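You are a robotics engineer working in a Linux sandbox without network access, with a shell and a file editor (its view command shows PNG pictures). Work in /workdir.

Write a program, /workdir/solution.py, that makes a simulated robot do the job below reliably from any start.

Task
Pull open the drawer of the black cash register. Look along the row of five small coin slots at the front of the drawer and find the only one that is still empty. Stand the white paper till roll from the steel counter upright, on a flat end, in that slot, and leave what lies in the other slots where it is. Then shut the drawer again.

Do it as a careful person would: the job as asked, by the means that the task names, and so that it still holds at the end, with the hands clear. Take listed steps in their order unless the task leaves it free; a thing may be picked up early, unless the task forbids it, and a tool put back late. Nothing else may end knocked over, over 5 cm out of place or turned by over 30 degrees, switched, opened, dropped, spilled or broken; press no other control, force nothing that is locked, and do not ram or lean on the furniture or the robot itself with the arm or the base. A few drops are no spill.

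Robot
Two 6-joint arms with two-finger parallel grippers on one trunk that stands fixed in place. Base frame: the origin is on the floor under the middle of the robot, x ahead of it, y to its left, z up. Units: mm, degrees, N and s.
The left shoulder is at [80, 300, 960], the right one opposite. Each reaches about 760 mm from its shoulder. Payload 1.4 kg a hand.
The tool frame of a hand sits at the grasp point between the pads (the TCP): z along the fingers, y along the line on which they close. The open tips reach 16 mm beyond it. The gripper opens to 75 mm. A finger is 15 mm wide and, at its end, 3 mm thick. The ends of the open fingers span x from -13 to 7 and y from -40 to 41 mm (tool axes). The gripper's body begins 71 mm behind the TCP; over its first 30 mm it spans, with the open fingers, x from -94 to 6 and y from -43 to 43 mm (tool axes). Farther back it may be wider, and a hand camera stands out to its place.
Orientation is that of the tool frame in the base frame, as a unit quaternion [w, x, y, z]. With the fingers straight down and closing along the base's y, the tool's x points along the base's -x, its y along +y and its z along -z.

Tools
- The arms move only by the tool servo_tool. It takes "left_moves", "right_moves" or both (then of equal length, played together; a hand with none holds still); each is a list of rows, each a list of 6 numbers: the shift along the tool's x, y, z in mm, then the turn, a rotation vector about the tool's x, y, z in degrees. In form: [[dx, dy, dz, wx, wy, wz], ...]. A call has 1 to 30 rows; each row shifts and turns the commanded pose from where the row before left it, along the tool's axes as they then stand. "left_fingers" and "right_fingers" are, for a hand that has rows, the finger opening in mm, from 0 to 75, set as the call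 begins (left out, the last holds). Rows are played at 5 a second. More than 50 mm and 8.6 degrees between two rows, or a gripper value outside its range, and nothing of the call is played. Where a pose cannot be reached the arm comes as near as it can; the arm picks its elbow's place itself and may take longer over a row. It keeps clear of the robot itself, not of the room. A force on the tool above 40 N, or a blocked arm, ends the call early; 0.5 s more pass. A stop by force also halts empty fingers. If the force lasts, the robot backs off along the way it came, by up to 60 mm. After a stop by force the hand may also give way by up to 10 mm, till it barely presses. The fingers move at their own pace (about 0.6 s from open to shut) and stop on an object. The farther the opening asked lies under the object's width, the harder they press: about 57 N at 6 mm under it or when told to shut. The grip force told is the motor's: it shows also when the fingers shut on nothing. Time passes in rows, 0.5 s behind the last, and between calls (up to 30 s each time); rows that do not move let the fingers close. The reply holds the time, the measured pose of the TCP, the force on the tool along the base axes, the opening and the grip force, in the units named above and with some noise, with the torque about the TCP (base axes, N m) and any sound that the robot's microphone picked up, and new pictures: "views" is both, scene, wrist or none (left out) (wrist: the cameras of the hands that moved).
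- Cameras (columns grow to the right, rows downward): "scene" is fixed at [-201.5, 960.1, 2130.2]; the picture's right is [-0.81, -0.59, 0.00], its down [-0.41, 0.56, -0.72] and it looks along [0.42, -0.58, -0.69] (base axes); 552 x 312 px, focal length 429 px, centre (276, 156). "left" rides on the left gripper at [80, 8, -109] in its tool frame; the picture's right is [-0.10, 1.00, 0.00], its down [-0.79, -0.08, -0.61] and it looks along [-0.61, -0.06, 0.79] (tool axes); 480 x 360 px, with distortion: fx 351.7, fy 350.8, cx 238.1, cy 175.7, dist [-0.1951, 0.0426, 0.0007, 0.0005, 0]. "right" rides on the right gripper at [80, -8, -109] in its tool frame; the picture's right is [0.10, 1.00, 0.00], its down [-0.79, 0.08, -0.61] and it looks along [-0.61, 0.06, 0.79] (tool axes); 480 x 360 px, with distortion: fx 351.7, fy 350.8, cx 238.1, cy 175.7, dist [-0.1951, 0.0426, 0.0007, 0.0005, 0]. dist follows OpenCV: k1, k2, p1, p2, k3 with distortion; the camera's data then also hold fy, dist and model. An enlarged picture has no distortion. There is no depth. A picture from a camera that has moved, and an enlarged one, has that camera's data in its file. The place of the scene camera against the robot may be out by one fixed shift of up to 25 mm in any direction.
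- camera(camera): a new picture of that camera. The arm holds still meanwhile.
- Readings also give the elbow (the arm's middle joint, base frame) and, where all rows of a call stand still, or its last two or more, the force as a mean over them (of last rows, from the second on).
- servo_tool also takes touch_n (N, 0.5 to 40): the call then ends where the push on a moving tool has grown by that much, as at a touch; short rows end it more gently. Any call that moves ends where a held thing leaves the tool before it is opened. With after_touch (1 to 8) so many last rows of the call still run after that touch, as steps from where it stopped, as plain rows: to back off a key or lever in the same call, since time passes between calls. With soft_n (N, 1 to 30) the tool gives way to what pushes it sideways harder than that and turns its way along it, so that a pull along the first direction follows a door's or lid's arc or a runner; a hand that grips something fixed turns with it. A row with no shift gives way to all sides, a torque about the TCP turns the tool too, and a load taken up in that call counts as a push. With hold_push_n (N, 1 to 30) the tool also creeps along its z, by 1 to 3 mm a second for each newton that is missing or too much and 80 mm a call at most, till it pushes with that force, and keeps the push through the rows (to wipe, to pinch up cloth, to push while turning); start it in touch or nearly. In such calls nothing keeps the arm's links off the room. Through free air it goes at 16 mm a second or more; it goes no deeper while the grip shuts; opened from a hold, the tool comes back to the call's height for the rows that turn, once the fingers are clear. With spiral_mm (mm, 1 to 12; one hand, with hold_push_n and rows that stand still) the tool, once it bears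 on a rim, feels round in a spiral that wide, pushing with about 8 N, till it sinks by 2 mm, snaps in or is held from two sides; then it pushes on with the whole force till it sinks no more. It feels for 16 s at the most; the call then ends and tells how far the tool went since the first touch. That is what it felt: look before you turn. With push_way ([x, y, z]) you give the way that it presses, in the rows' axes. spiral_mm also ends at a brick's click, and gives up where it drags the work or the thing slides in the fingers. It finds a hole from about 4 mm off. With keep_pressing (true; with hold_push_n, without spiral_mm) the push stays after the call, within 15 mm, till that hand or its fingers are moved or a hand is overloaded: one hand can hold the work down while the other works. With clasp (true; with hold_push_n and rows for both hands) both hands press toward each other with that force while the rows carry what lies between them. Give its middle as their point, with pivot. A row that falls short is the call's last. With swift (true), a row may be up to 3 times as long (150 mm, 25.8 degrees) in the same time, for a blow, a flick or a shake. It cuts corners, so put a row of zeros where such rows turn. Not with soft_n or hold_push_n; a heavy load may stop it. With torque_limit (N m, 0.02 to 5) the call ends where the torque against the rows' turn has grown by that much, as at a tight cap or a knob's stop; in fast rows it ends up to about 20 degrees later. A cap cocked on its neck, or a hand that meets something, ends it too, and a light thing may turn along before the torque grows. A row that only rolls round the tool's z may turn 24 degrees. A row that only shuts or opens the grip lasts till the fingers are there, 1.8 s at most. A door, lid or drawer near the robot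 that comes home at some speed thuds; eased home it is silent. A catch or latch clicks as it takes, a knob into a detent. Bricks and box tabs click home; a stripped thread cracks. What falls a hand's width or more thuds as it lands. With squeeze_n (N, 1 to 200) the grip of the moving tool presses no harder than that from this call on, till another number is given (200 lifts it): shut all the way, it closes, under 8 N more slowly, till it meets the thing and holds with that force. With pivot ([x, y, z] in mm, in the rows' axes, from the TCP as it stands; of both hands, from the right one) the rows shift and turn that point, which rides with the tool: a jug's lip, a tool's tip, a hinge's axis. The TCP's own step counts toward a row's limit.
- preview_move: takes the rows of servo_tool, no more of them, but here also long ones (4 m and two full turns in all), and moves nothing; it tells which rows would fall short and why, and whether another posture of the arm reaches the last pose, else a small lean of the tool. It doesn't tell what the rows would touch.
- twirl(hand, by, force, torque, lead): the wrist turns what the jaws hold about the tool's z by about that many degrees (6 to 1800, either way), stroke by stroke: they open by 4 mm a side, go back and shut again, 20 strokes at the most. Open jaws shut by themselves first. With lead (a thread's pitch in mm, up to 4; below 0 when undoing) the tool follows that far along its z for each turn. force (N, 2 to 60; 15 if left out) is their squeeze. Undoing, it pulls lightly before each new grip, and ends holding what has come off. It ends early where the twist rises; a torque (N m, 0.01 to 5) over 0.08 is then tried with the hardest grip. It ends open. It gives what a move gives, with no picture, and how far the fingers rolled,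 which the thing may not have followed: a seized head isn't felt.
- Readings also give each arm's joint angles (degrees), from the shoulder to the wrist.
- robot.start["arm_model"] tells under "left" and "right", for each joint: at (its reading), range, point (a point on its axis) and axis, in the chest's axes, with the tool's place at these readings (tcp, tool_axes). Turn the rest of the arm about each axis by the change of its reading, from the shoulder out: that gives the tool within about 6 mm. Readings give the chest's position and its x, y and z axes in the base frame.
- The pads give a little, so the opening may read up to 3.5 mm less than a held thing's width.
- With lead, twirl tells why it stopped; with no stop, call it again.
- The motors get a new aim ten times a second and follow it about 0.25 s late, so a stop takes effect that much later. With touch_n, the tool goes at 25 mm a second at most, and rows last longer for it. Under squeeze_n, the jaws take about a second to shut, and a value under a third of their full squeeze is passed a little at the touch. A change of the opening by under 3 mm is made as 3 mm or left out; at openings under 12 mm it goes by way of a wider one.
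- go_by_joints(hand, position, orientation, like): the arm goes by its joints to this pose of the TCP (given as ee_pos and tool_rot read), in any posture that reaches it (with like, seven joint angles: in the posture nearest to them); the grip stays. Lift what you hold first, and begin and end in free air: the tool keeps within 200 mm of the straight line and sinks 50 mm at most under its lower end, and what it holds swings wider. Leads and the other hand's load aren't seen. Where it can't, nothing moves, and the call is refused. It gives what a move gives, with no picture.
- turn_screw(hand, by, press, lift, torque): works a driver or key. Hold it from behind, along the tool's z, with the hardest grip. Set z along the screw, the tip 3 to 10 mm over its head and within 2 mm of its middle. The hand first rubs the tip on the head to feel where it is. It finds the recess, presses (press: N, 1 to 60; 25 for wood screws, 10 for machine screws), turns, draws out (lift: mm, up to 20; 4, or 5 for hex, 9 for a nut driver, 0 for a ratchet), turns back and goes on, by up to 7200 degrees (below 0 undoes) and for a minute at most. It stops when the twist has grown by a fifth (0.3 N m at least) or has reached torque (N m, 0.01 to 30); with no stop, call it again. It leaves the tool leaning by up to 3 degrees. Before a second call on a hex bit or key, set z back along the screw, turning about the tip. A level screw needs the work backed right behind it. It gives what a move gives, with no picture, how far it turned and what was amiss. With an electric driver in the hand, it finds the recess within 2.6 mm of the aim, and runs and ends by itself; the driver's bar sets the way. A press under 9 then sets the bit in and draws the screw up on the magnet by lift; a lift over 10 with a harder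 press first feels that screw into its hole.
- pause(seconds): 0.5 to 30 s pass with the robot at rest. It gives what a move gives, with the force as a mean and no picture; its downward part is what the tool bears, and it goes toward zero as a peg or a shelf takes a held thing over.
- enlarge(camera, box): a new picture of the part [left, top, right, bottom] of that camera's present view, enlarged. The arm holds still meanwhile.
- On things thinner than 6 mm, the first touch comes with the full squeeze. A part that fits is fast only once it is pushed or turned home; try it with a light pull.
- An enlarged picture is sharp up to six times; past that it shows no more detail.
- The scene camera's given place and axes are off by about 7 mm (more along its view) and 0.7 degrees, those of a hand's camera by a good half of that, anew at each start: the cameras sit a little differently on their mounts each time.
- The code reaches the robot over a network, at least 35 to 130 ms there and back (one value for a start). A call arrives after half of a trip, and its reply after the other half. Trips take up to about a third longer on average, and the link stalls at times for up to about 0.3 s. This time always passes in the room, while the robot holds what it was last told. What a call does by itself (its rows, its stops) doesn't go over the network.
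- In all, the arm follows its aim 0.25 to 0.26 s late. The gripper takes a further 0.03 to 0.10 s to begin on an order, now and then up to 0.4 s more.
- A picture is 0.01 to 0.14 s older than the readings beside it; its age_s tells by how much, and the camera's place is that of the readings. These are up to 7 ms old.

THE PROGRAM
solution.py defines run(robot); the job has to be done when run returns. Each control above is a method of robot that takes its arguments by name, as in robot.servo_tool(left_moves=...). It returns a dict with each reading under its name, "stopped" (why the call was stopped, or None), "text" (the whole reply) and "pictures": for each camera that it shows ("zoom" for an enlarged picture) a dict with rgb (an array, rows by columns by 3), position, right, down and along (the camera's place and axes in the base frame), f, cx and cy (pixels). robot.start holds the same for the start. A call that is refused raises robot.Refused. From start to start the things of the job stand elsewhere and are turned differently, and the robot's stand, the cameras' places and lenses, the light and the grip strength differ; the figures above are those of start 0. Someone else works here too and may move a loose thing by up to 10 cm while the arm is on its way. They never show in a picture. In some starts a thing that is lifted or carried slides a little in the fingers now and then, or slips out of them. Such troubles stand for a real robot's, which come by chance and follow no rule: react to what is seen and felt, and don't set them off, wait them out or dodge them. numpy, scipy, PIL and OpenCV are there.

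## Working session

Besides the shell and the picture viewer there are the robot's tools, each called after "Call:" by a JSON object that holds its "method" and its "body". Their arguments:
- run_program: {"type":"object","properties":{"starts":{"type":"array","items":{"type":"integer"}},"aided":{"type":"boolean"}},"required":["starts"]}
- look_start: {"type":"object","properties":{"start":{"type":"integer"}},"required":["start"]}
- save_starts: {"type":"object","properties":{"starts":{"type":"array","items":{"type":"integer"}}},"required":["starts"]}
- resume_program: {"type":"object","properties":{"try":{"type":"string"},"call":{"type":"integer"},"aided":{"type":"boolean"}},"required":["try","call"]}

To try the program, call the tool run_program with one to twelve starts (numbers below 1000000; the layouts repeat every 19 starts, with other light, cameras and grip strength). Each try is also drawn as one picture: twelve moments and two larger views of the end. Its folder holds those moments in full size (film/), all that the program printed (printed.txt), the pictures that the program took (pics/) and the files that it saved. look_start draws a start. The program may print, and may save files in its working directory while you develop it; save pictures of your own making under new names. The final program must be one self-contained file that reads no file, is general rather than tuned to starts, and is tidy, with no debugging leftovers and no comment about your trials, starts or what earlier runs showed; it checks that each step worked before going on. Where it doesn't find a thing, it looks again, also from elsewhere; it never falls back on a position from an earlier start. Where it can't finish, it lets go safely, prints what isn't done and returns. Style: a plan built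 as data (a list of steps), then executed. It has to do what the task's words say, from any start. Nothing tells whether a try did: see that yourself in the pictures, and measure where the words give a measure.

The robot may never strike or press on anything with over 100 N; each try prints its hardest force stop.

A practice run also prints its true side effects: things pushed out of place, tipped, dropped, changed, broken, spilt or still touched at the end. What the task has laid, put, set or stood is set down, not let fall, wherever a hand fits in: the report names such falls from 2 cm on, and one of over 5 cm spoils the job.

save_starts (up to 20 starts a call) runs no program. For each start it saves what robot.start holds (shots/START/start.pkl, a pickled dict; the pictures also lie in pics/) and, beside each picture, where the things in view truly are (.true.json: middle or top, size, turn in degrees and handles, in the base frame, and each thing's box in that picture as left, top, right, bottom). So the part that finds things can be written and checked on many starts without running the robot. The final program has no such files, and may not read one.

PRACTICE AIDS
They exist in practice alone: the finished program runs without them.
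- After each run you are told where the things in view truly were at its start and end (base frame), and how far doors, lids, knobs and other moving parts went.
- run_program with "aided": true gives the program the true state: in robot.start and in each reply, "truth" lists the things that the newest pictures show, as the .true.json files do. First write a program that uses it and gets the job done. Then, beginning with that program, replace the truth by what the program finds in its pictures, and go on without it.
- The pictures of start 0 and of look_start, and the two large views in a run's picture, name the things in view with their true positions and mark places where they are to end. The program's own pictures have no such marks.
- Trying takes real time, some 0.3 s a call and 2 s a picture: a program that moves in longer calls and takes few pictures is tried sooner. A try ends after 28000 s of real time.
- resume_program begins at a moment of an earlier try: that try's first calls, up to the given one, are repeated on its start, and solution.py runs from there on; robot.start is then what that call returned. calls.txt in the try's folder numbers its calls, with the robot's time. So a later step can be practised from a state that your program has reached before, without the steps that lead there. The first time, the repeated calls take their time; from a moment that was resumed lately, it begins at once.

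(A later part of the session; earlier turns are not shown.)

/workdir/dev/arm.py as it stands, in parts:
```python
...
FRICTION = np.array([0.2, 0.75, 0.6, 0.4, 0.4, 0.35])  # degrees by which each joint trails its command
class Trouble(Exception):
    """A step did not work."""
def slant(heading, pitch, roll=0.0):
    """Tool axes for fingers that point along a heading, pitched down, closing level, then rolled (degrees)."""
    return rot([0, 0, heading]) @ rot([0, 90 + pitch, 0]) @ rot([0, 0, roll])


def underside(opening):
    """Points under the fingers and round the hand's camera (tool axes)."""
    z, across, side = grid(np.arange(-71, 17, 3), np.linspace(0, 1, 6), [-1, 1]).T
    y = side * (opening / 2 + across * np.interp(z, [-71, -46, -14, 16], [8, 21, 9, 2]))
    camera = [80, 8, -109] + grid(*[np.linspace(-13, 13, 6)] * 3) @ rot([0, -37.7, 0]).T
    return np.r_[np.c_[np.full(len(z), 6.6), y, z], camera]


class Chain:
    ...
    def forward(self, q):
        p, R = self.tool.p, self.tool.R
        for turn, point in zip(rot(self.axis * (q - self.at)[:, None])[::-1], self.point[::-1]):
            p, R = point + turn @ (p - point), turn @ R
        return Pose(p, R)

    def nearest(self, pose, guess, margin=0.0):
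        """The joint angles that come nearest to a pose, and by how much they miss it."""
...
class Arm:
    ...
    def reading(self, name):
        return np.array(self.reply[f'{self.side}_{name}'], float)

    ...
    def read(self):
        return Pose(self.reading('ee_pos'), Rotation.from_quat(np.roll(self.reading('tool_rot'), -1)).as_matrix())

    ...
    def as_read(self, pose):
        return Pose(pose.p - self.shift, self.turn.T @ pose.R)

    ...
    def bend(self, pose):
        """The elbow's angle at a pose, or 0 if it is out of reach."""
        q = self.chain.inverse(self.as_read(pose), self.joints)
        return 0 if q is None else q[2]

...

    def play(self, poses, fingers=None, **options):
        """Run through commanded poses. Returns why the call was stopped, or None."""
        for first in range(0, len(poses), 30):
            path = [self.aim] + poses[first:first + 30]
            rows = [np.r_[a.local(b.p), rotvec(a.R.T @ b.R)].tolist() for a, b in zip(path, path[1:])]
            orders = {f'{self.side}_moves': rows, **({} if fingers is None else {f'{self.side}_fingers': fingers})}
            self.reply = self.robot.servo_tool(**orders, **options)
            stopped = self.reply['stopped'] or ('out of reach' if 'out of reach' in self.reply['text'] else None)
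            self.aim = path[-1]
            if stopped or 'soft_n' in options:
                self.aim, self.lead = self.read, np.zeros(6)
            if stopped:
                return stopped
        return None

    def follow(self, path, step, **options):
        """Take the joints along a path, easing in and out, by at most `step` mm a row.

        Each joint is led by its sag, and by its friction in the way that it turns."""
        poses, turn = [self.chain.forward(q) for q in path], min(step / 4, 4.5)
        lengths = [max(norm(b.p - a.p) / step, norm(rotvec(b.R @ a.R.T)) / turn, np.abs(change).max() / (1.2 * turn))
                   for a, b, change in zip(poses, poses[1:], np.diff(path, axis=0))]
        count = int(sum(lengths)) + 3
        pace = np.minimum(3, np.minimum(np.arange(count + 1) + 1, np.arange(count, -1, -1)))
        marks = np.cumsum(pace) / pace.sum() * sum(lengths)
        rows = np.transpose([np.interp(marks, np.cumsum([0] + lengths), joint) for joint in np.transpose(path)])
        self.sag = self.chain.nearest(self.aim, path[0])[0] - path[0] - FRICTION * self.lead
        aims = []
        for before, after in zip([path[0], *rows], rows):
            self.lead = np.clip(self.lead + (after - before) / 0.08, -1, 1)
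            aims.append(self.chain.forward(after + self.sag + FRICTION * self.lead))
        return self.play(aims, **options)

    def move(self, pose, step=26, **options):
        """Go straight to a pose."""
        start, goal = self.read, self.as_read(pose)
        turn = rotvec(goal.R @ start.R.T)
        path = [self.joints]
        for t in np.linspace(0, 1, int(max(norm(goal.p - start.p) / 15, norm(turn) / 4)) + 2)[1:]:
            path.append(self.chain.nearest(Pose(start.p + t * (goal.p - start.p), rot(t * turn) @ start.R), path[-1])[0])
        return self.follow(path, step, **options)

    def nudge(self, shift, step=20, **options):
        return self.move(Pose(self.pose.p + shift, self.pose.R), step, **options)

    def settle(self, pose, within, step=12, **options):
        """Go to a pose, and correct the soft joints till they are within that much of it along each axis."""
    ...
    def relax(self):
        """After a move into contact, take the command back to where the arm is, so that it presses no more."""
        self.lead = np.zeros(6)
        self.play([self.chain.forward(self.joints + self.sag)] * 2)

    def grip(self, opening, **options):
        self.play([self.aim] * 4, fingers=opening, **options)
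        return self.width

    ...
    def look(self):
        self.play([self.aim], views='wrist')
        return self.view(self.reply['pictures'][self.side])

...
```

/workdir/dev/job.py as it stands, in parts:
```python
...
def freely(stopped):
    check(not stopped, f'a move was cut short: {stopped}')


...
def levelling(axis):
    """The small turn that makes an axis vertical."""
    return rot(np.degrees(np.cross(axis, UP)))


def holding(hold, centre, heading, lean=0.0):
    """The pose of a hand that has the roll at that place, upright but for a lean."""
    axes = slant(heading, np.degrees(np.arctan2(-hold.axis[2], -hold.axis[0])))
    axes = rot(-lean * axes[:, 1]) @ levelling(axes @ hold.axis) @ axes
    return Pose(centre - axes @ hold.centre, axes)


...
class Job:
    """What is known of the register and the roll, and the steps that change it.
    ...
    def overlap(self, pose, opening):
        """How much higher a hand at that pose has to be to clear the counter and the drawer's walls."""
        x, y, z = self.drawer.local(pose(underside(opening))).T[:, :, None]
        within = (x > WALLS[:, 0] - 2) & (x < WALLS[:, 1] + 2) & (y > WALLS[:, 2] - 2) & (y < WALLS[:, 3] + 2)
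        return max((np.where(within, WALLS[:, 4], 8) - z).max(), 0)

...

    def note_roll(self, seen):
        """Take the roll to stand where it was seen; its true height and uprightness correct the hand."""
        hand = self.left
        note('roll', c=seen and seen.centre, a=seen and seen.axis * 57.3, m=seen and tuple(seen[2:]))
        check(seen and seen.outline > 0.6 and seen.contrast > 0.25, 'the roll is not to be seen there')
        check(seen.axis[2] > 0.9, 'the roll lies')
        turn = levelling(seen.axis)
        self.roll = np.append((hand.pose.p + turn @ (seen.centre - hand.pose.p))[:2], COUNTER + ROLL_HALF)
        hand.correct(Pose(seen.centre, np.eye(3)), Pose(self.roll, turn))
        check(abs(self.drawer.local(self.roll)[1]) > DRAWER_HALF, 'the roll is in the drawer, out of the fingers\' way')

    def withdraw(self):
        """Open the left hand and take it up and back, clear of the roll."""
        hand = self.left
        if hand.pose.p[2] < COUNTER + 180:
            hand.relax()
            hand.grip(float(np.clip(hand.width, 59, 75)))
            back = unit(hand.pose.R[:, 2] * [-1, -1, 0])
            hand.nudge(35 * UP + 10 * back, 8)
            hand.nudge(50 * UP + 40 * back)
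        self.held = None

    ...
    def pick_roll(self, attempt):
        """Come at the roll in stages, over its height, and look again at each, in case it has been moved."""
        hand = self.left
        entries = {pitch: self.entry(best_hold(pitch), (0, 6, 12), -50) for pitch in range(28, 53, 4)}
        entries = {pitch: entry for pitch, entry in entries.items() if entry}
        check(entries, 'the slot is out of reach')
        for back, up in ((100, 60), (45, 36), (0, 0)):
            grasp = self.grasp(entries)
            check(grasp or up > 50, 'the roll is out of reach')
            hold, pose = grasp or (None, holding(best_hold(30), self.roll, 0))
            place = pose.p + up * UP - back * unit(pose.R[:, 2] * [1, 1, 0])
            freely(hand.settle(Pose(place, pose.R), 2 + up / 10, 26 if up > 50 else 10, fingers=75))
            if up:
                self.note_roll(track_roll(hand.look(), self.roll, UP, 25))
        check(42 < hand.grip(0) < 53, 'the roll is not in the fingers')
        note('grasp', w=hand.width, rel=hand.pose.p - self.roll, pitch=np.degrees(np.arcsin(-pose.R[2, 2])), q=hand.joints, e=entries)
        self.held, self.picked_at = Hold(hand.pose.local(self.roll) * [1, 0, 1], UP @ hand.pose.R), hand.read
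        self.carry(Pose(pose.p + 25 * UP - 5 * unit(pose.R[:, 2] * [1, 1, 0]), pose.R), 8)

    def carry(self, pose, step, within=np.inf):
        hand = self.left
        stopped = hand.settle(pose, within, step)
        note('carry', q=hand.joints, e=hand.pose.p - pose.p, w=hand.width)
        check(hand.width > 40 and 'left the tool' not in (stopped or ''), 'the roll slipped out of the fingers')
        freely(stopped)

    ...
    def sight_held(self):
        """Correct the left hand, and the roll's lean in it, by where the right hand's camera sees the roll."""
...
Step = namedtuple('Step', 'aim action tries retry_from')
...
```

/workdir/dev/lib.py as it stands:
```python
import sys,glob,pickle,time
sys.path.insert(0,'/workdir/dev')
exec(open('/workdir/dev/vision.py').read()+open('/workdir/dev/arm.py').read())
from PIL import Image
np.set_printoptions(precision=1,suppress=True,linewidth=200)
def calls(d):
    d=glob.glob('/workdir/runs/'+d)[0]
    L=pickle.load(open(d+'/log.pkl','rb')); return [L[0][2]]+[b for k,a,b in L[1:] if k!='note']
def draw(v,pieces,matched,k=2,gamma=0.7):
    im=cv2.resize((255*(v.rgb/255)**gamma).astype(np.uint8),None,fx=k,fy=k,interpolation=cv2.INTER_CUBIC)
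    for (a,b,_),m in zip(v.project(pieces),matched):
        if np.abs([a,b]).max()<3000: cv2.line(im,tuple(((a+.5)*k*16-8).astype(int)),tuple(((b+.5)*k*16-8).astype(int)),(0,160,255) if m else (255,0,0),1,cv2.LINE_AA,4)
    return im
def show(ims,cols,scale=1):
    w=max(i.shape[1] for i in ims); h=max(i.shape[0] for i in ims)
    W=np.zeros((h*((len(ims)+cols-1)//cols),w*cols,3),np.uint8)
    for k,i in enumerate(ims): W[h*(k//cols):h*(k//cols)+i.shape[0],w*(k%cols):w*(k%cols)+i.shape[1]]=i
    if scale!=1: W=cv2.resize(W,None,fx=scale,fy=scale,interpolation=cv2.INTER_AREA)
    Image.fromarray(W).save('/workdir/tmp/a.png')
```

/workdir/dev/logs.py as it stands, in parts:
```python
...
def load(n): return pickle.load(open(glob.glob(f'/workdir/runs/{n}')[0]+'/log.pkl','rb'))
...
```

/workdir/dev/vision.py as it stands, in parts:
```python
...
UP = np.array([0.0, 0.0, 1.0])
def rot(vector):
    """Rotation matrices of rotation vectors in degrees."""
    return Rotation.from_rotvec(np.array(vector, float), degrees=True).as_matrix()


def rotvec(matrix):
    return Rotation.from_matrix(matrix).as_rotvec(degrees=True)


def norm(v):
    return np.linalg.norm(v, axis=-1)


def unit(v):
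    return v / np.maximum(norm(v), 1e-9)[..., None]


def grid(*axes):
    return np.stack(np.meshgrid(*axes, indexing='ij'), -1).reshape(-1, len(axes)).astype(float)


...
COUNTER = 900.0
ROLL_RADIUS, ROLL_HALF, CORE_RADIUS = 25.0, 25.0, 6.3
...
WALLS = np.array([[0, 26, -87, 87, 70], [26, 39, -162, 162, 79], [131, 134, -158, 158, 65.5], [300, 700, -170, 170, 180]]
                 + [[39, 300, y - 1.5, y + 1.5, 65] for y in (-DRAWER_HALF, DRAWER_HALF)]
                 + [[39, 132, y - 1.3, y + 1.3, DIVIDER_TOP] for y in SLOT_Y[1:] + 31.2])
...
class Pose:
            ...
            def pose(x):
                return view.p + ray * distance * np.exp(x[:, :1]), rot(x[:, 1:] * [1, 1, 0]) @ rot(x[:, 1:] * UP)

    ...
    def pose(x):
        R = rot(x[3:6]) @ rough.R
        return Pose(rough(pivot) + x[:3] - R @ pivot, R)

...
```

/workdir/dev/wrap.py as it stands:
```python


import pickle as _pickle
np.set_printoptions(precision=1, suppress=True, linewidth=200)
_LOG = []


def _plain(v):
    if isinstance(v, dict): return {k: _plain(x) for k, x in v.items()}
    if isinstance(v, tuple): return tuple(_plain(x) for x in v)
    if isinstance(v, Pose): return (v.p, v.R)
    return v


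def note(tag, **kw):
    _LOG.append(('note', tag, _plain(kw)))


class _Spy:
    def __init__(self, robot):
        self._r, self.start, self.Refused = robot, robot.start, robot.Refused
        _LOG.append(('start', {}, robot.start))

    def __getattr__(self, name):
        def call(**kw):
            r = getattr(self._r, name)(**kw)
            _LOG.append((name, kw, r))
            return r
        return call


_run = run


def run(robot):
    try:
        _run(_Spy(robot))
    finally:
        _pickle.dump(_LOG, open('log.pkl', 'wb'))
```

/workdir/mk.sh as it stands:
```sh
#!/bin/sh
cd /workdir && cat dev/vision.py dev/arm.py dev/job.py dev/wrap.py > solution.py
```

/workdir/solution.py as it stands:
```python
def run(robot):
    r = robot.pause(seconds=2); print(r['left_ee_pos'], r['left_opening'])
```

```bash
cd /workdir && python3 - <<'E'
a=open('dev/arm.py').read()
old=a[a.index("    def play(self"):a.index("    def follow(self")]
a=a.replace("    def play(self, poses",'''    def play(self, poses''')
a=a.replace('''        self.sag = self.chain.nearest(self.aim, path[0])[0] - path[0] - FRICTION * self.lead
        aims = []
''','''        self.sag = np.clip(self.chain.nearest(self.aim, path[0])[0] - path[0] - FRICTION * self.lead, -3, 3)
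        aims = []
''')
a=a.replace('''        return self.play(aims, **options)

    def move(''','''        stopped = self.play(between(self.aim, aims[0], 40, 7) + aims[1:], **options)
        if not stopped and 'soft_n' not in options and norm(self.read.p - poses[-1].p) > 35:
            self.relax()
            return 'the hand is held up'
        return stopped

    def move(''')
a=a.replace('''        start, goal = self.read, self.as_read(pose)
        turn = rotvec(goal.R @ start.R.T)
        path = [self.joints]
        for t in np.linspace(0, 1, int(max(norm(goal.p - start.p) / 15, norm(turn) / 4)) + 2)[1:]:
            path.append(self.chain.nearest(Pose(start.p + t * (goal.p - start.p), rot(t * turn) @ start.R), path[-1])[0])
''','''        path = [self.joints]
        for waypoint in between(self.read, self.as_read(pose), 15, 4):
            path.append(self.chain.nearest(waypoint, path[-1])[0])
''')
a=a.replace("        self.play([self.chain.forward(self.joints + self.sag)] * 2)","        aim = self.chain.forward(self.joints + self.sag)\n        self.play(between(self.aim, aim, 20, 4) + [aim])")
a=a.replace('''def underside(''','''def between(start, end, shift, angle):
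    """Poses on the straight way to the end, at most that many mm and degrees apart."""
    turn = rotvec(end.R @ start.R.T)
    shares = np.linspace(0, 1, int(max(norm(end.p - start.p) / shift, norm(turn) / angle)) + 2)[1:]
    return [Pose(start.p + t * (end.p - start.p), rot(t * turn) @ start.R) for t in shares]


def underside(''')
open('dev/arm.py','w').write(a)

s=open('dev/job.py').read()
s=s.replace('''    def note_roll(self, seen):
        """Take the roll to stand where it was seen; its true height and uprightness correct the hand."""
''','''    def note_roll(self, seen):
        """Take the roll to stand where it was seen; its true height and uprightness correct the hand.

        From afar, its height tells the camera's pitch better than its outline does."""
''')
s=s.replace('''        turn = levelling(seen.axis)
        self.roll =''','''        turn = levelling(seen.axis)
        ray = turn @ (seen.centre - hand.pose.p)
        if norm(ray) > 220:
            rise = np.arcsin((COUNTER + ROLL_HALF - hand.pose.p[2]) / norm(ray)) - np.arcsin(ray[2] / norm(ray))
            turn = rot(np.degrees(rise) * unit(np.cross(ray, UP))) @ turn
        self.roll =''')
s=s.replace('''        for back, up in ((100, 60), (45, 36), (0, 0)):''','''        for back, up, steeper in ((100, 60, 16), (45, 36, 8), (0, 0, 0)):''')
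s=s.replace('''            freely(hand.settle(Pose(place, pose.R), 2 + up / 10''','''            freely(hand.settle(Pose(place, pose.R @ rot([0, steeper, 0])), 2 + up / 10''')
s=s.replace("if hand.pose.p[2] < COUNTER + 180:\n            hand.relax()","if hand.pose.p[2] < COUNTER + 140:\n            hand.relax()")
open('dev/job.py','w').write(s)
E
cat > dev/diag3.py <<'E'

def _probe(self, attempt):
    hand, seat = self.left, self.seat
    for heading in (-20, -35, -50, -65, -80):
        for dx in (-5, 5):
            at = seat + [dx, 0, 0]
            if not hand.bend(holding(self.held, at + 47 * UP, heading)): continue
            for _ in range(4):
                self.carry(holding(self.held, at + 47 * UP, heading), 12, [3, 1.5, 4])
                seen = self.sight_held()
                if (np.abs(seen.centre - at)[:2] < [3, 2]).all(): break
            gap = self.overlap(holding(self.held, at, heading), 50)
            self.carry(holding(self.held, at + 24 * UP, heading), 4)
            self.carry(holding(self.held, at + min(gap - 6, -2) * UP, heading), 4)
            self.right.look()
            t = [t for t in self.right.reply['truth'] if 'roll' in t['name']][0]
            print('probe', heading, dx, 'gap %.0f' % gap, 'h', hand.pose(self.held.centre) - at, 'true', t['centre'] - at, t['tilt'], 'hold', self.held.centre @ hand.pose.R.T, 'pitch %.0f' % np.degrees(np.arcsin(-hand.pose.R[2, 2])), hand.reading('contact_force'))
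            hand.relax(); self.carry(holding(self.held, at + 47 * UP, heading), 6)
def _drop(self, attempt):
    if not getattr(self, 'dropped', 0):
        self.dropped = 1
        self.left.nudge(45 * UP); self.left.grip(60)
        raise Trouble('dropped on purpose')
PLAN = PLAN[:7] + [Step('drop', _drop, 2, Job.find_roll), PLAN[7], Step('probe', _probe, 2, Job.check_roll)] + PLAN[8:]
E
cat dev/vision.py dev/arm.py dev/job.py dev/diag3.py dev/wrap.py > solution.py
```

```text
(no output)
```

Call:
{"method": "run_program", "body": {"starts": [10,102,110], "aided": true}}

```text
start 10: the program ran to its end; ended at 323 s after 178 calls; force stops 0; side effects: none; picture: runs/032_start10/film.png
truly, at the start (base frame, mm): cash register cash drawer middle [825.0, -50.0, 936.0], slid to 0.0 (shut 0.0, open 300.0); till roll middle [556.0, 355.0, 925.0], turned 123.0 degrees
truly, at the end (base frame, mm): cash register cash drawer middle [825.0, -50.0, 936.0], slid to -0.0 (shut 0.0, open 300.0); till roll middle [749.0, 8.0, 948.0], turned 32.0 degrees; cash register cash key middle [777.0, -169.0, 1054.0], slid to -0.0 (shut 0.0, open 2.0); beer token middle [720.0, -50.0, 926.0], turned 0.0 degrees; cash register five key middle [823.0, -49.0, 1068.0], slid to -0.0 (shut 0.0, open 2.0); beer token middle [720.0, 75.0, 926.0], turned 0.0 degrees; cash register void key middle [846.0, -169.0, 1076.0], slid to -0.0 (shut 0.0, open 2.0)
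truly, parts that move: cash register cash drawer slides from 0 (shut) to 300 (open) mm: 0 at the start, 0 to 289.8 on the way, -0 at the end; cash register cash key slides from 0 (shut) to 2 (open) mm: -0 at the start, -0 to -0 on the way, -0 at the end; cash register void key slides from 0 (shut) to 2 (open) mm: -0 at the start, -0 to -0 on the way, -0 at the end; cash register one key slides from 0 (shut) to 2 (open) mm: -0 at the start, -0 to -0 on the way, -0 at the end; cash register five key slides from 0 (shut) to 2 (open) mm: -0 at the start, -0 to -0 on the way, -0 at the end
drop: dropped on purpose
probe -20 -5 gap 18 h [6.6 0.6 7. ] true [10.  -1.9 11. ] 2 hold [ 2.1 -0.9 -3.5] pitch 51 [ 0.4 -1.4  4.6]
probe -20 5 gap 19 h [11.3 -1.6 12. ] true [16.  -1.9 12. ] 3 hold [ 2.2 -1.  -3.5] pitch 49 [ 2.3 -0.8  5.5]
probe -35 -5 gap 15 h [10.5 -2.7 17.5] true [17.  -1.9 17. ] 5 hold [ 1.8 -1.7 -3.4] pitch 48 [1.9 0.3 6.8]
probe -35 5 gap 15 h [ 5.9 -3.2 12.2] true [12.  -1.9 11. ] 3 hold [ 1.8 -1.6 -3.5] pitch 50 [ 5.7 -2.   7.9]
probe -50 -5 gap 10 h [ 9.7 -5.7 19.1] true [16.  -4.9 20. ] 5 hold [ 1.5 -2.1 -3.4] pitch 47 [3.1 0.  7.8]
probe -50 5 gap 10 h [ 8.3 -3.7 10.2] true [14.  -2.9  9. ] 4 hold [ 1.4 -2.1 -3.4] pitch 48 [ 5.5 -2.4  6.1]
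probe -65 -5 gap 7 h [ 8.5 -3.1 15.5] true [12.  -5.9 18. ] 4 hold [ 1.  -2.3 -3.4] pitch 48 [ 2.1 -0.7  7.7]
probe -65 5 gap 2 h [ 6.1 -4.   3.6] true [11.  -5.9  6. ] 2 hold [ 0.9 -2.2 -3.5] pitch 49 [ 2.2 -0.4  2.6]
probe -80 -5 gap 3 h [ 7.5 -3.9  4. ] true [12.  -5.9  4. ] 3 hold [ 0.3 -2.4 -3.4] pitch 48 [ 4.4 -3.5  2.4]
probe -80 5 gap 3 h [-0.1 -1.2 -0.5] true [ 4.  -2.9  0. ] 1 hold [ 0.2 -2.4 -3.5] pitch 50 [ 1.5 -0.6  2.2]
The roll stands in the empty slot and the drawer is shut.

start 102: the program ran to its end; ended at 322 s after 178 calls; force stops 0; side effects: none; picture: runs/032_start102/film.png
truly, at the start (base frame, mm): cash register cash drawer middle [875.0, -100.0, 936.0], slid to 0.0 (shut 0.0, open 300.0); till roll middle [622.0, 305.0, 925.0], turned 34.0 degrees
truly, at the end (base frame, mm): cash register cash drawer middle [875.0, -100.0, 936.0], slid to -0.0 (shut 0.0, open 300.0); till roll middle [793.0, -36.0, 948.0], turned -10.0 degrees; cash register one key middle [850.0, -75.0, 1061.0], slid to -0.0 (shut 0.0, open 2.0); cash register cash key middle [827.0, -219.0, 1054.0], slid to -0.0 (shut 0.0, open 2.0); cash register five key middle [873.0, -99.0, 1068.0], slid to -0.0 (shut 0.0, open 2.0); beer token middle [810.0, -100.0, 926.0], turned 0.0 degrees; beer token middle [810.0, 25.0, 926.0], turned 0.0 degrees; cash register void key middle [896.0, -219.0, 1076.0], slid to -0.0 (shut 0.0, open 2.0)
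truly, parts that move: cash register cash drawer slides from 0 (shut) to 300 (open) mm: 0 at the start, 0 to 292.3 on the way, -0 at the end; cash register cash key slides from 0 (shut) to 2 (open) mm: -0 at the start, -0 to -0 on the way, -0 at the end; cash register one key slides from 0 (shut) to 2 (open) mm: -0 at the start, -0 to -0 on the way, -0 at the end; cash register five key slides from 0 (shut) to 2 (open) mm: -0 at the start, -0 to -0 on the way, -0 at the end; cash register void key slides from 0 (shut) to 2 (open) mm: -0 at the start, -0 to -0 on the way, -0 at the end
drop: dropped on purpose
probe -20 -5 gap 13 h [ 5.2 -2.7  9.9] true [ 9.8 -3.2 10. ] 3 hold [ 0.9 -0.2 -5.2] pitch 38 [ 0.7 -0.3  3.7]
probe -20 5 gap 12 h [ 7.  -0.5  9.3] true [10.8 -3.2 10. ] 2 hold [ 0.9 -0.2 -5.2] pitch 38 [ 1.7 -1.1  2.8]
probe -35 -5 gap 16 h [10.6 -1.2 17.6] true [12.8 -6.2 22. ] 4 hold [ 1.1 -0.2 -5.1] pitch 36 [1.4 0.5 5.3]
probe -35 5 gap 8 h [ 9.8 -2.5 16. ] true [13.8 -6.2 21. ] 4 hold [ 1.1 -0.2 -5.1] pitch 37 [ 3.1 -1.4  4.4]
probe -50 -5 gap 16 h [12.  -3.4 22.5] true [13.8 -9.2 28. ] 5 hold [ 1.  -0.6 -5.1] pitch 36 [ 3.6 -0.7  7.3]
probe -50 5 gap 29 h [ 9.7 -3.6 15.8] true [11.8 -8.2 21. ] 4 hold [ 0.9 -0.5 -5.1] pitch 37 [ 2.4 -1.4  5.9]
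probe -65 -5 gap 15 h [11.6 -5.  22.3] true [16.8 -7.2 26. ] 5 hold [ 0.7 -0.8 -5.1] pitch 36 [0.5 1.2 4.9]
probe -65 5 gap 5 h [ 6.3 -4.8 16.4] true [10.8 -7.2 20. ] 3 hold [ 0.6 -0.7 -5.2] pitch 38 [ 2.2 -0.3  5.8]
probe -80 -5 gap 10 h [ 4.9 -4.7 17.3] true [ 9.8 -6.2 20. ] 4 hold [ 0.4 -0.9 -5.1] pitch 38 [ 6.  -1.9  5.7]
probe -80 5 gap 0 h [ 4.9 -2.9  3.4] true [10.8 -6.2  7. ] 2 hold [ 0.3 -0.8 -5.2] pitch 39 [-2.4  1.2  0.5]
The roll stands in the empty slot and the drawer is shut.

start 110: the program ran to its end; ended at 327 s after 180 calls; force stops 0; side effects: none; picture: runs/032_start110/film.png
truly, at the start (base frame, mm): cash register cash drawer middle [875.0, -100.0, 936.0], slid to 0.0 (shut 0.0, open 300.0); till roll middle [631.0, 282.0, 925.0], turned 0.0 degrees
truly, at the end (base frame, mm): cash register cash drawer middle [875.0, -100.0, 936.0], slid to -0.0 (shut 0.0, open 300.0); till roll middle [806.0, -43.0, 948.0], turned -61.0 degrees; beer token middle [771.0, -100.0, 926.0], turned 0.0 degrees; cash register one key middle [850.0, -75.0, 1061.0], slid to -0.0 (shut 0.0, open 2.0); cash register cash key middle [827.0, -219.0, 1054.0], slid to -0.0 (shut 0.0, open 2.0); cash register five key middle [873.0, -99.0, 1068.0], slid to -0.0 (shut 0.0, open 2.0); beer token middle [771.0, 25.0, 926.0], turned 0.0 degrees; cash register void key middle [896.0, -219.0, 1076.0], slid to -0.0 (shut 0.0, open 2.0)
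truly, parts that move: cash register cash drawer slides from 0 (shut) to 300 (open) mm: 0 at the start, 0 to 296.5 on the way, -0 at the end; cash register cash key slides from 0 (shut) to 2 (open) mm: -0 at the start, -0 to -0 on the way, -0 at the end; cash register one key slides from 0 (shut) to 2 (open) mm: -0 at the start, -0 to -0 on the way, -0 at the end; cash register five key slides from 0 (shut) to 2 (open) mm: -0 at the start, -0 to -0 on the way, -0 at the end; cash register void key slides from 0 (shut) to 2 (open) mm: -0 at the start, -0 to -0 on the way, -0 at the end
drop: dropped on purpose
probe -20 -5 gap 23 h [11.3 -1.9 21.2] true [ 6.  -0.5 23. ] 4 hold [ 3.9 -1.3  1.5] pitch 45 [ 4.1 -2.6  7. ]
probe -20 5 gap 23 h [12.5 -2.2 23.1] true [ 7.  -0.5 23. ] 5 hold [ 3.9 -1.2  1.6] pitch 44 [ 2.5 -1.1  6.8]
probe -35 -5 gap 20 h [13.3 -4.1 22.3] true [10.  -1.5 24. ] 5 hold [ 3.5 -2.2  1.6] pitch 44 [1.1 1.2 9.5]
probe -35 5 gap 20 h [10.9  0.2 19.2] true [ 4.  -0.5 22. ] 4 hold [ 3.4 -2.1  1.9] pitch 39 [0.9 1.9 5.1]
probe -50 -5 gap 18 h [12.8 -4.8 26.1] true [ 7.  -5.5 31. ] 6 hold [ 2.6 -3.   2. ] pitch 37 [0.1 1.1 7. ]
probe -50 5 gap 15 h [ 8.5 -3.3 21.4] true [ 1.  -4.5 25. ] 4 hold [ 2.6 -3.   1.9] pitch 39 [ 4.  -1.6  6.3]
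probe -65 -5 gap 19 h [ 9.1 -5.3 25.9] true [ 3.  -6.5 30. ] 5 hold [ 1.7 -3.5  2. ] pitch 38 [ 2.3 -1.4  8.7]
probe -65 5 gap 11 h [ 6.3 -5.1 19.5] true [-1.  -6.5 23. ] 4 hold [ 1.7 -3.6  1.9] pitch 39 [0.9 0.  5.6]
probe -80 -5 gap 15 h [ 1.7 -2.7  5.6] true [-5.  -3.5  8. ] 3 hold [ 0.8 -3.9  1.8] pitch 40 [ 1.8 -0.3  3.2]
probe -80 5 gap 8 h [-1.  -2.   5.5] true [-9.  -3.5  7. ] 2 hold [ 0.7 -4.   1.8] pitch 41 [ 4.7 -2.3  1.7]
The roll stands in the empty slot and the drawer is shut.
```

```bash
cd /workdir && python3 - <<'E'
import pickle,glob,numpy as np
np.set_printoptions(precision=0,suppress=True,linewidth=200)
for d in sorted(glob.glob('/workdir/runs/02[12]*')):
    L=pickle.load(open(d+'/log.pkl','rb')); D=[b for k,a,b in L if k=='note' and a=='down']; G=[b for k,a,b in L if k=='note' and a=='grasp']
    if D: print(d[14:],D[-1]['h'],D[-1]['f'],'rel',G[-1]['rel'],'p%.0f'%G[-1]['pitch'],end=' | ')
E
python3 dev/sum.py '032*' | cut -c1-150; python3 dev/notes.py -oroll,grasp '032*' | cut -c1-110
```

```text
021_start100 [ 2. -0.  1.] [ 0. -2.  1.] rel [-0.  1. 23.] p44 | 021_start101 [ 5. -3.  5.] [-2.  1.  1.] rel [-9. -1. 14.] p44 | 021_start102 [ 0. -1. -1.] [ 1. -1.  1.] rel [-1. -1. 24.] p44 | 021_start103 [ 1.  1. -2.] [-0. -2.  1.] rel [-2.  0. 25.] p38 | 021_start104 [ 0.  0. -2.] [ 5. -2.  1.] rel [-1.  1. 23.] p44 | 021_start105 [-1. -1. -3.] [-2.  2.  1.] rel [-1. -1. 22.] p44 | 021_start106 [ 0. -0.  0.] [-3.  1. -3.] rel [-1. -0. 22.] p44 | 021_start107 [ 1. -1. -1.] [-2. -1.  2.] rel [-0.  1. 23.] p44 | 021_start108 [ 1. -1. -2.] [ 1. -0.  2.] rel [-1. -1. 22.] p44 | 021_start109 [-0. -0. -2.] [ 3. -2.  0.] rel [-2. -1. 24.] p44 | 021_start110 [ 1. -0. -0.] [ 1. -1.  1.] rel [-3. -1. 22.] p44 | 021_start111 [ 1. -0. -1.] [-2.  0.  1.] rel [-2.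 -1. 24.] p44 | 022_start1003 [ 0. -1. -1.] [ 2. -1.  0.] rel [-2.  1. 23.] p44 | 022_start114 [-1. -0. -2.] [-1.  2.  2.] rel [-2.  1. 23.] p44 | 022_start115 [ 1. -1. -0.] [ 0. -0.  2.] rel [-1. -0. 24.] p44 | 022_start116 [-0. -2.  1.] [ 5. -3.  1.] rel [-1. -0. 23.] p44 | 022_start118 [ 2.  1. -0.] [ 5. -3.  1.] rel [-1.  0. 23.] p44 | 022_start132 [ 2.  2. -2.] [ 4. -2.  2.] rel [-0.  1. 23.] p44 | 022_start388 [2. 1. 1.] [ 6. -7.  2.] rel [ 2.  1. 24.] p44 | start10 T1,59 G28,65 C39/100 p48 
   !![38] drop: dropped on purpose
   p48 E-80,0,0 o(-1,12,-1|3) o(-3,-2,-3|6) o(-1,-2,4|1) o(0,0,-0|1) o(-0,-0,0|0) o(1,1,-2|2) o(-0,-1,1|1) o(2,3,-2|2) o(1,2,-1|1) o(-0,-0,1|0) o(-1,-
start102 T-1,59 G28,65 C47/136 p44 
   !![34] drop: dropped on purpose
   p40 E-40,0,9 o(-11,1,-1|1) o(-2,-4,1|0) o(-2,-3,1|1) o(1,1,-1|1) o(-0,1,-1|0) o(3,6,-1|2) o(0,0,-1|1) o(-1,-2,-1|0) o(3,5,-1|1) o(-0,-1,1|1) o(-2,-
start110 T0,60 G28,64 C58/114 p48 
   !![33] drop: dropped on purpose
   p48 E-50,0,15 o(10,11,-4|2) o(-2,-2,0|2) o(-2,-2,1|1) o(-0,-1,2|0) o(0,-0,0|2) o(4,4,-3|7) o(-0,-1,-0|2) o(-0,-1,-1|2) o(1,0,0|1) o(-0,-0,1|1) o(0,
== 032_start10
  [23] roll c=[568.9 350.2 938.7] a=[-3.8  1.7 57.1] m=(0.94,1.00,0.59) 
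  [26] roll c=[559.  356.7 929.6] a=[-0.2 -0.7 57.3] m=(0.88,1.00,0.57) 
  [29] roll c=[559.  356.4 928.7] a=[ 0.3  0.1 57.3] m=(1.00,0.75,0.55) 
  [35] grasp w=46.20 rel=[-3.  -2.5  0.8] pitch=48.00 q=[-6.9 21.5 98.8 14.1 88.2  0.8] e={28: (np.float64(15.
  [44] roll c=[562.  347.9 938.5] a=[-3.7  1.8 57.2] m=(1.00,1.00,0.61) 
  [46] roll c=[551.9 359.4 928.4] a=[-0.3 -0.7 57.3] m=(0.97,1.00,0.58) 
  [48] roll c=[551.6 358.8 928.6] a=[ 0.4 -0.1 57.3] m=(1.00,0.75,0.55) 
  [53] grasp w=45.90 rel=[-2.5  0.1  3.4] pitch=48.00 q=[ -7.4  20.  100.7  13.6  88.6   0.7] e={28: (np.float
== 032_start102
  [23] roll c=[609.1 306.5 891.4] a=[ 3.5 -0.8 57.2] m=(1.00,1.00,0.56) 
  [26] roll c=[630.1 300.5 920.5] a=[-3.2 -0.4 57.2] m=(1.00,1.00,0.58) 
  [28] roll c=[627.6 301.3 922.4] a=[ 0.4 -0.1 57.3] m=(1.00,1.00,0.54) 
  [31] grasp w=47.90 rel=[-1.6 -0.6  5.2] pitch=44.00 q=[ 0.3 39.7 72.6 25.6 91.3  0.1] e={28: (np.float64(15.
  [40] roll c=[601.8 303.1 891.7] a=[ 3.7 -1.  57.2] m=(1.00,1.00,0.57) 
  [42] roll c=[622.  302.8 919.1] a=[-3.3 -0.1 57.2] m=(0.97,1.00,0.57) 
  [44] roll c=[620.1 302.3 923.1] a=[ 0.3  0.  57.3] m=(0.94,1.00,0.51) 
  [46] grasp w=45.90 rel=[-0.8  1.2  5.2] pitch=40.00 q=[ 0.1 34.8 83.3 15.2 91.5 -0.5] e={28: (np.float64(15.
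== 032_start110
  [23] roll c=[640.3 289.8 932.7] a=[-2.1  0.8 57.3] m=(1.00,1.00,0.57) 
  [25] roll c=[635.9 286.8 926.8] a=[-1.  -0.2 57.3] m=(1.00,1.00,0.59) 
  [28] roll c=[634.7 280.  928.9] a=[ 0.1  0.4 57.3] m=(1.00,0.88,0.52) 
  [30] grasp w=48.60 rel=[-2.  -0.7  3.3] pitch=48.00 q=[ 1.6 38.7 72.3 24.3 88.7  0.3] e={28: (np.float64(15.
  [39] roll c=[630.7 293.2 931.9] a=[-2.2  1.  57.2] m=(0.94,1.00,0.54) 
  [41] roll c=[626.3 290.5 926.6] a=[-1.  -0.5 57.3] m=(0.97,1.00,0.61) 
  [43] roll c=[625.1 284.3 927.5] a=[ 0.2  0.3 57.3] m=(1.00,0.75,0.52) 
  [49] grasp w=49.00 rel=[-4.3 -1.9 -1.2] pitch=48.00 q=[ 1.5 36.9 76.1 23.4 89.   0.4] e={28: (np.float64(15.
```

```bash
cd /workdir && cat > dev/fitf.py <<'E'
exec(open('/workdir/dev/lib.py').read())
import re
rows=[]
for d in sorted(glob.glob('runs/032*')):
    for l in open(d+'/printed.txt'):
        if l.startswith('probe'):
            v=[float(x) for x in re.findall(r'-?\d+\.?\d*',l)]; rows.append(v)
def under(th,xu):
    z, across, side = grid(np.arange(-71, 17, 1.), np.linspace(0, 1, 12), [-1, 1]).T
    y = side * (23.5 + across * np.interp(z, [-71, -46, -14, 16], th))
    return np.c_[np.full(len(z), xu), y, z]
cam=[80, 8, -109] + grid(*[np.linspace(-13, 13, 8)] * 3) @ rot([0, -37.7, 0]).T
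for v in rows:
    h,dx,gap=v[:3]; H=np.array(v[3:6]); T=np.array(v[6:9]); tilt=v[9]; hold=np.array(v[10:13]); p=v[13]
    c=np.array([91+dx+H[0],62.4+H[1],48+T[2]]); R=slant(h,p-1.5); tcp=c-hold; o=[]
    for P in (under([8,21,9,2],6.6),cam):
        x,y,z=(tcp+P@R.T).T[:,:,None]
        w=(x>WALLS[:,0])&(x<WALLS[:,1])&(y>WALLS[:,2])&(y<WALLS[:,3]); ov=np.where(w,WALLS[:,4]-z,-99).max(0)
        o.append('panel %4.0f back %4.0f side %4.0f div+ %4.0f div- %4.0f'%tuple(ov[[1,2,5,6,7]]))
    print(h,dx,'tcp',tcp.round(),o[0],'| cam',o[1][:11],o[1][20:31])
E
python3 dev/fitf.py
```

```text
-20.0 -5.0 tcp [90. 64. 62.] panel  -21 back  -99 side  -99 div+    1 div-  -99 | cam panel  -99   side  -99 
-20.0 5.0 tcp [105.  62.  64.] panel  -99 back  -99 side  -99 div+   -3 div-  -34 | cam panel  -99   side  -99 
-35.0 -5.0 tcp [95. 61. 68.] panel  -20 back  -99 side  -99 div+  -11 div-  -99 | cam panel  -99   side  -99 
-35.0 5.0 tcp [100.  61.  62.] panel  -99 back  -99 side  -99 div+   -6 div-  -99 | cam panel  -99   side  -99 
-50.0 -5.0 tcp [94. 59. 71.] panel  -18 back  -99 side  -99 div+  -19 div-  -99 | cam panel   -3   side  -99 
-50.0 5.0 tcp [103.  61.  60.] panel  -99 back  -99 side  -99 div+   -7 div-  -99 | cam panel    9   side  -99 
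-65.0 -5.0 tcp [94. 62. 69.] panel  -18 back  -99 side  -99 div+  -20 div-  -99 | cam panel  -99   side  -99 
-65.0 5.0 tcp [101.  61.  58.] panel  -99 back  -99 side  -99 div+  -10 div-  -99 | cam panel  -99   side  -99 
-80.0 -5.0 tcp [93. 61. 55.] panel  -99 back  -99 side  -99 div+  -14 div-  -99 | cam panel  -99   side  -99 
-80.0 5.0 tcp [96. 64. 52.] panel  -99 back   -9 side  -99 div+   -9 div-  -99 | cam panel  -99   side  -99 
-20.0 -5.0 tcp [90. 60. 63.] panel   -5 back  -99 side  -99 div+   -4 div-  -24 | cam panel  -99   side  -99 
-20.0 5.0 tcp [102.  62.  63.] panel  -16 back  -99 side  -99 div+   -1 div-  -99 | cam panel  -99   side  -99 
-35.0 -5.0 tcp [96. 61. 75.] panel  -15 back  -99 side  -99 div+  -15 div-  -99 | cam panel  -99   side  -99 
-35.0 5.0 tcp [105.  60.  74.] panel  -27 back  -99 side  -99 div+  -16 div-  -99 | cam panel  -99   side  -99 
-50.0 -5.0 tcp [97. 60. 81.] panel  -21 back  -99 side  -99 div+  -25 div-  -99 | cam panel   14   side  -99 
-50.0 5.0 tcp [105.  59.  74.] panel  -99 back  -99 side  -99 div+  -19 div-  -99 | cam panel   19   side  -99 
-65.0 -5.0 tcp [97. 58. 79.] panel  -21 back  -99 side  -99 div+  -27 div-  -99 | cam panel  -99   side  -99 
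-65.0 5.0 tcp [102.  58.  73.] panel  -99 back  -99 side  -99 div+  -22 div-  -99 | cam panel  -99   side  -99 
-80.0 -5.0 tcp [90. 59. 73.] panel  -99 back  -99 side  -99 div+  -27 div-  -99 | cam panel  -99   side  -99 
-80.0 5.0 tcp [101.  60.  60.] panel  -99 back   -1 side  -99 div+  -13 div-  -99 | cam panel  -99   side  -99 
-20.0 -5.0 tcp [93. 62. 70.] panel  -23 back  -99 side  -99 div+   -9 div-  -99 | cam panel  -99   side  -99 
-20.0 5.0 tcp [105.  61.  69.] panel  -99 back  -99 side  -99 div+   -9 div-  -99 | cam panel  -99   side  -99 
-35.0 -5.0 tcp [96. 60. 70.] panel  -18 back  -99 side  -99 div+  -13 div-  -99 | cam panel  -99   side  -99 
-35.0 5.0 tcp [104.  65.  68.] panel  -22 back  -99 side  -99 div+   -6 div-  -99 | cam panel  -99   side  -99 
-50.0 -5.0 tcp [96. 61. 77.] panel  -17 back  -99 side  -99 div+  -20 div-  -99 | cam panel  -99   side  -99 
-50.0 5.0 tcp [102.  62.  71.] panel  -30 back  -99 side  -99 div+  -14 div-  -99 | cam panel   18   side  -99 
-65.0 -5.0 tcp [93. 61. 76.] panel  -17 back  -99 side  -99 div+  -23 div-  -99 | cam panel  -99   side  -99 
-65.0 5.0 tcp [101.  61.  69.] panel  -99 back  -99 side  -99 div+  -17 div-  -99 | cam panel  -99   side  -99 
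-80.0 -5.0 tcp [87. 64. 54.] panel    4 back  -99 side  -99 div+   -5 div-  -99 | cam panel  -99   side  -99 
-80.0 5.0 tcp [94. 64. 53.] panel  -99 back  -12 side  -99 div+   -5 div-  -99 | cam panel  -99   side  -99 
```

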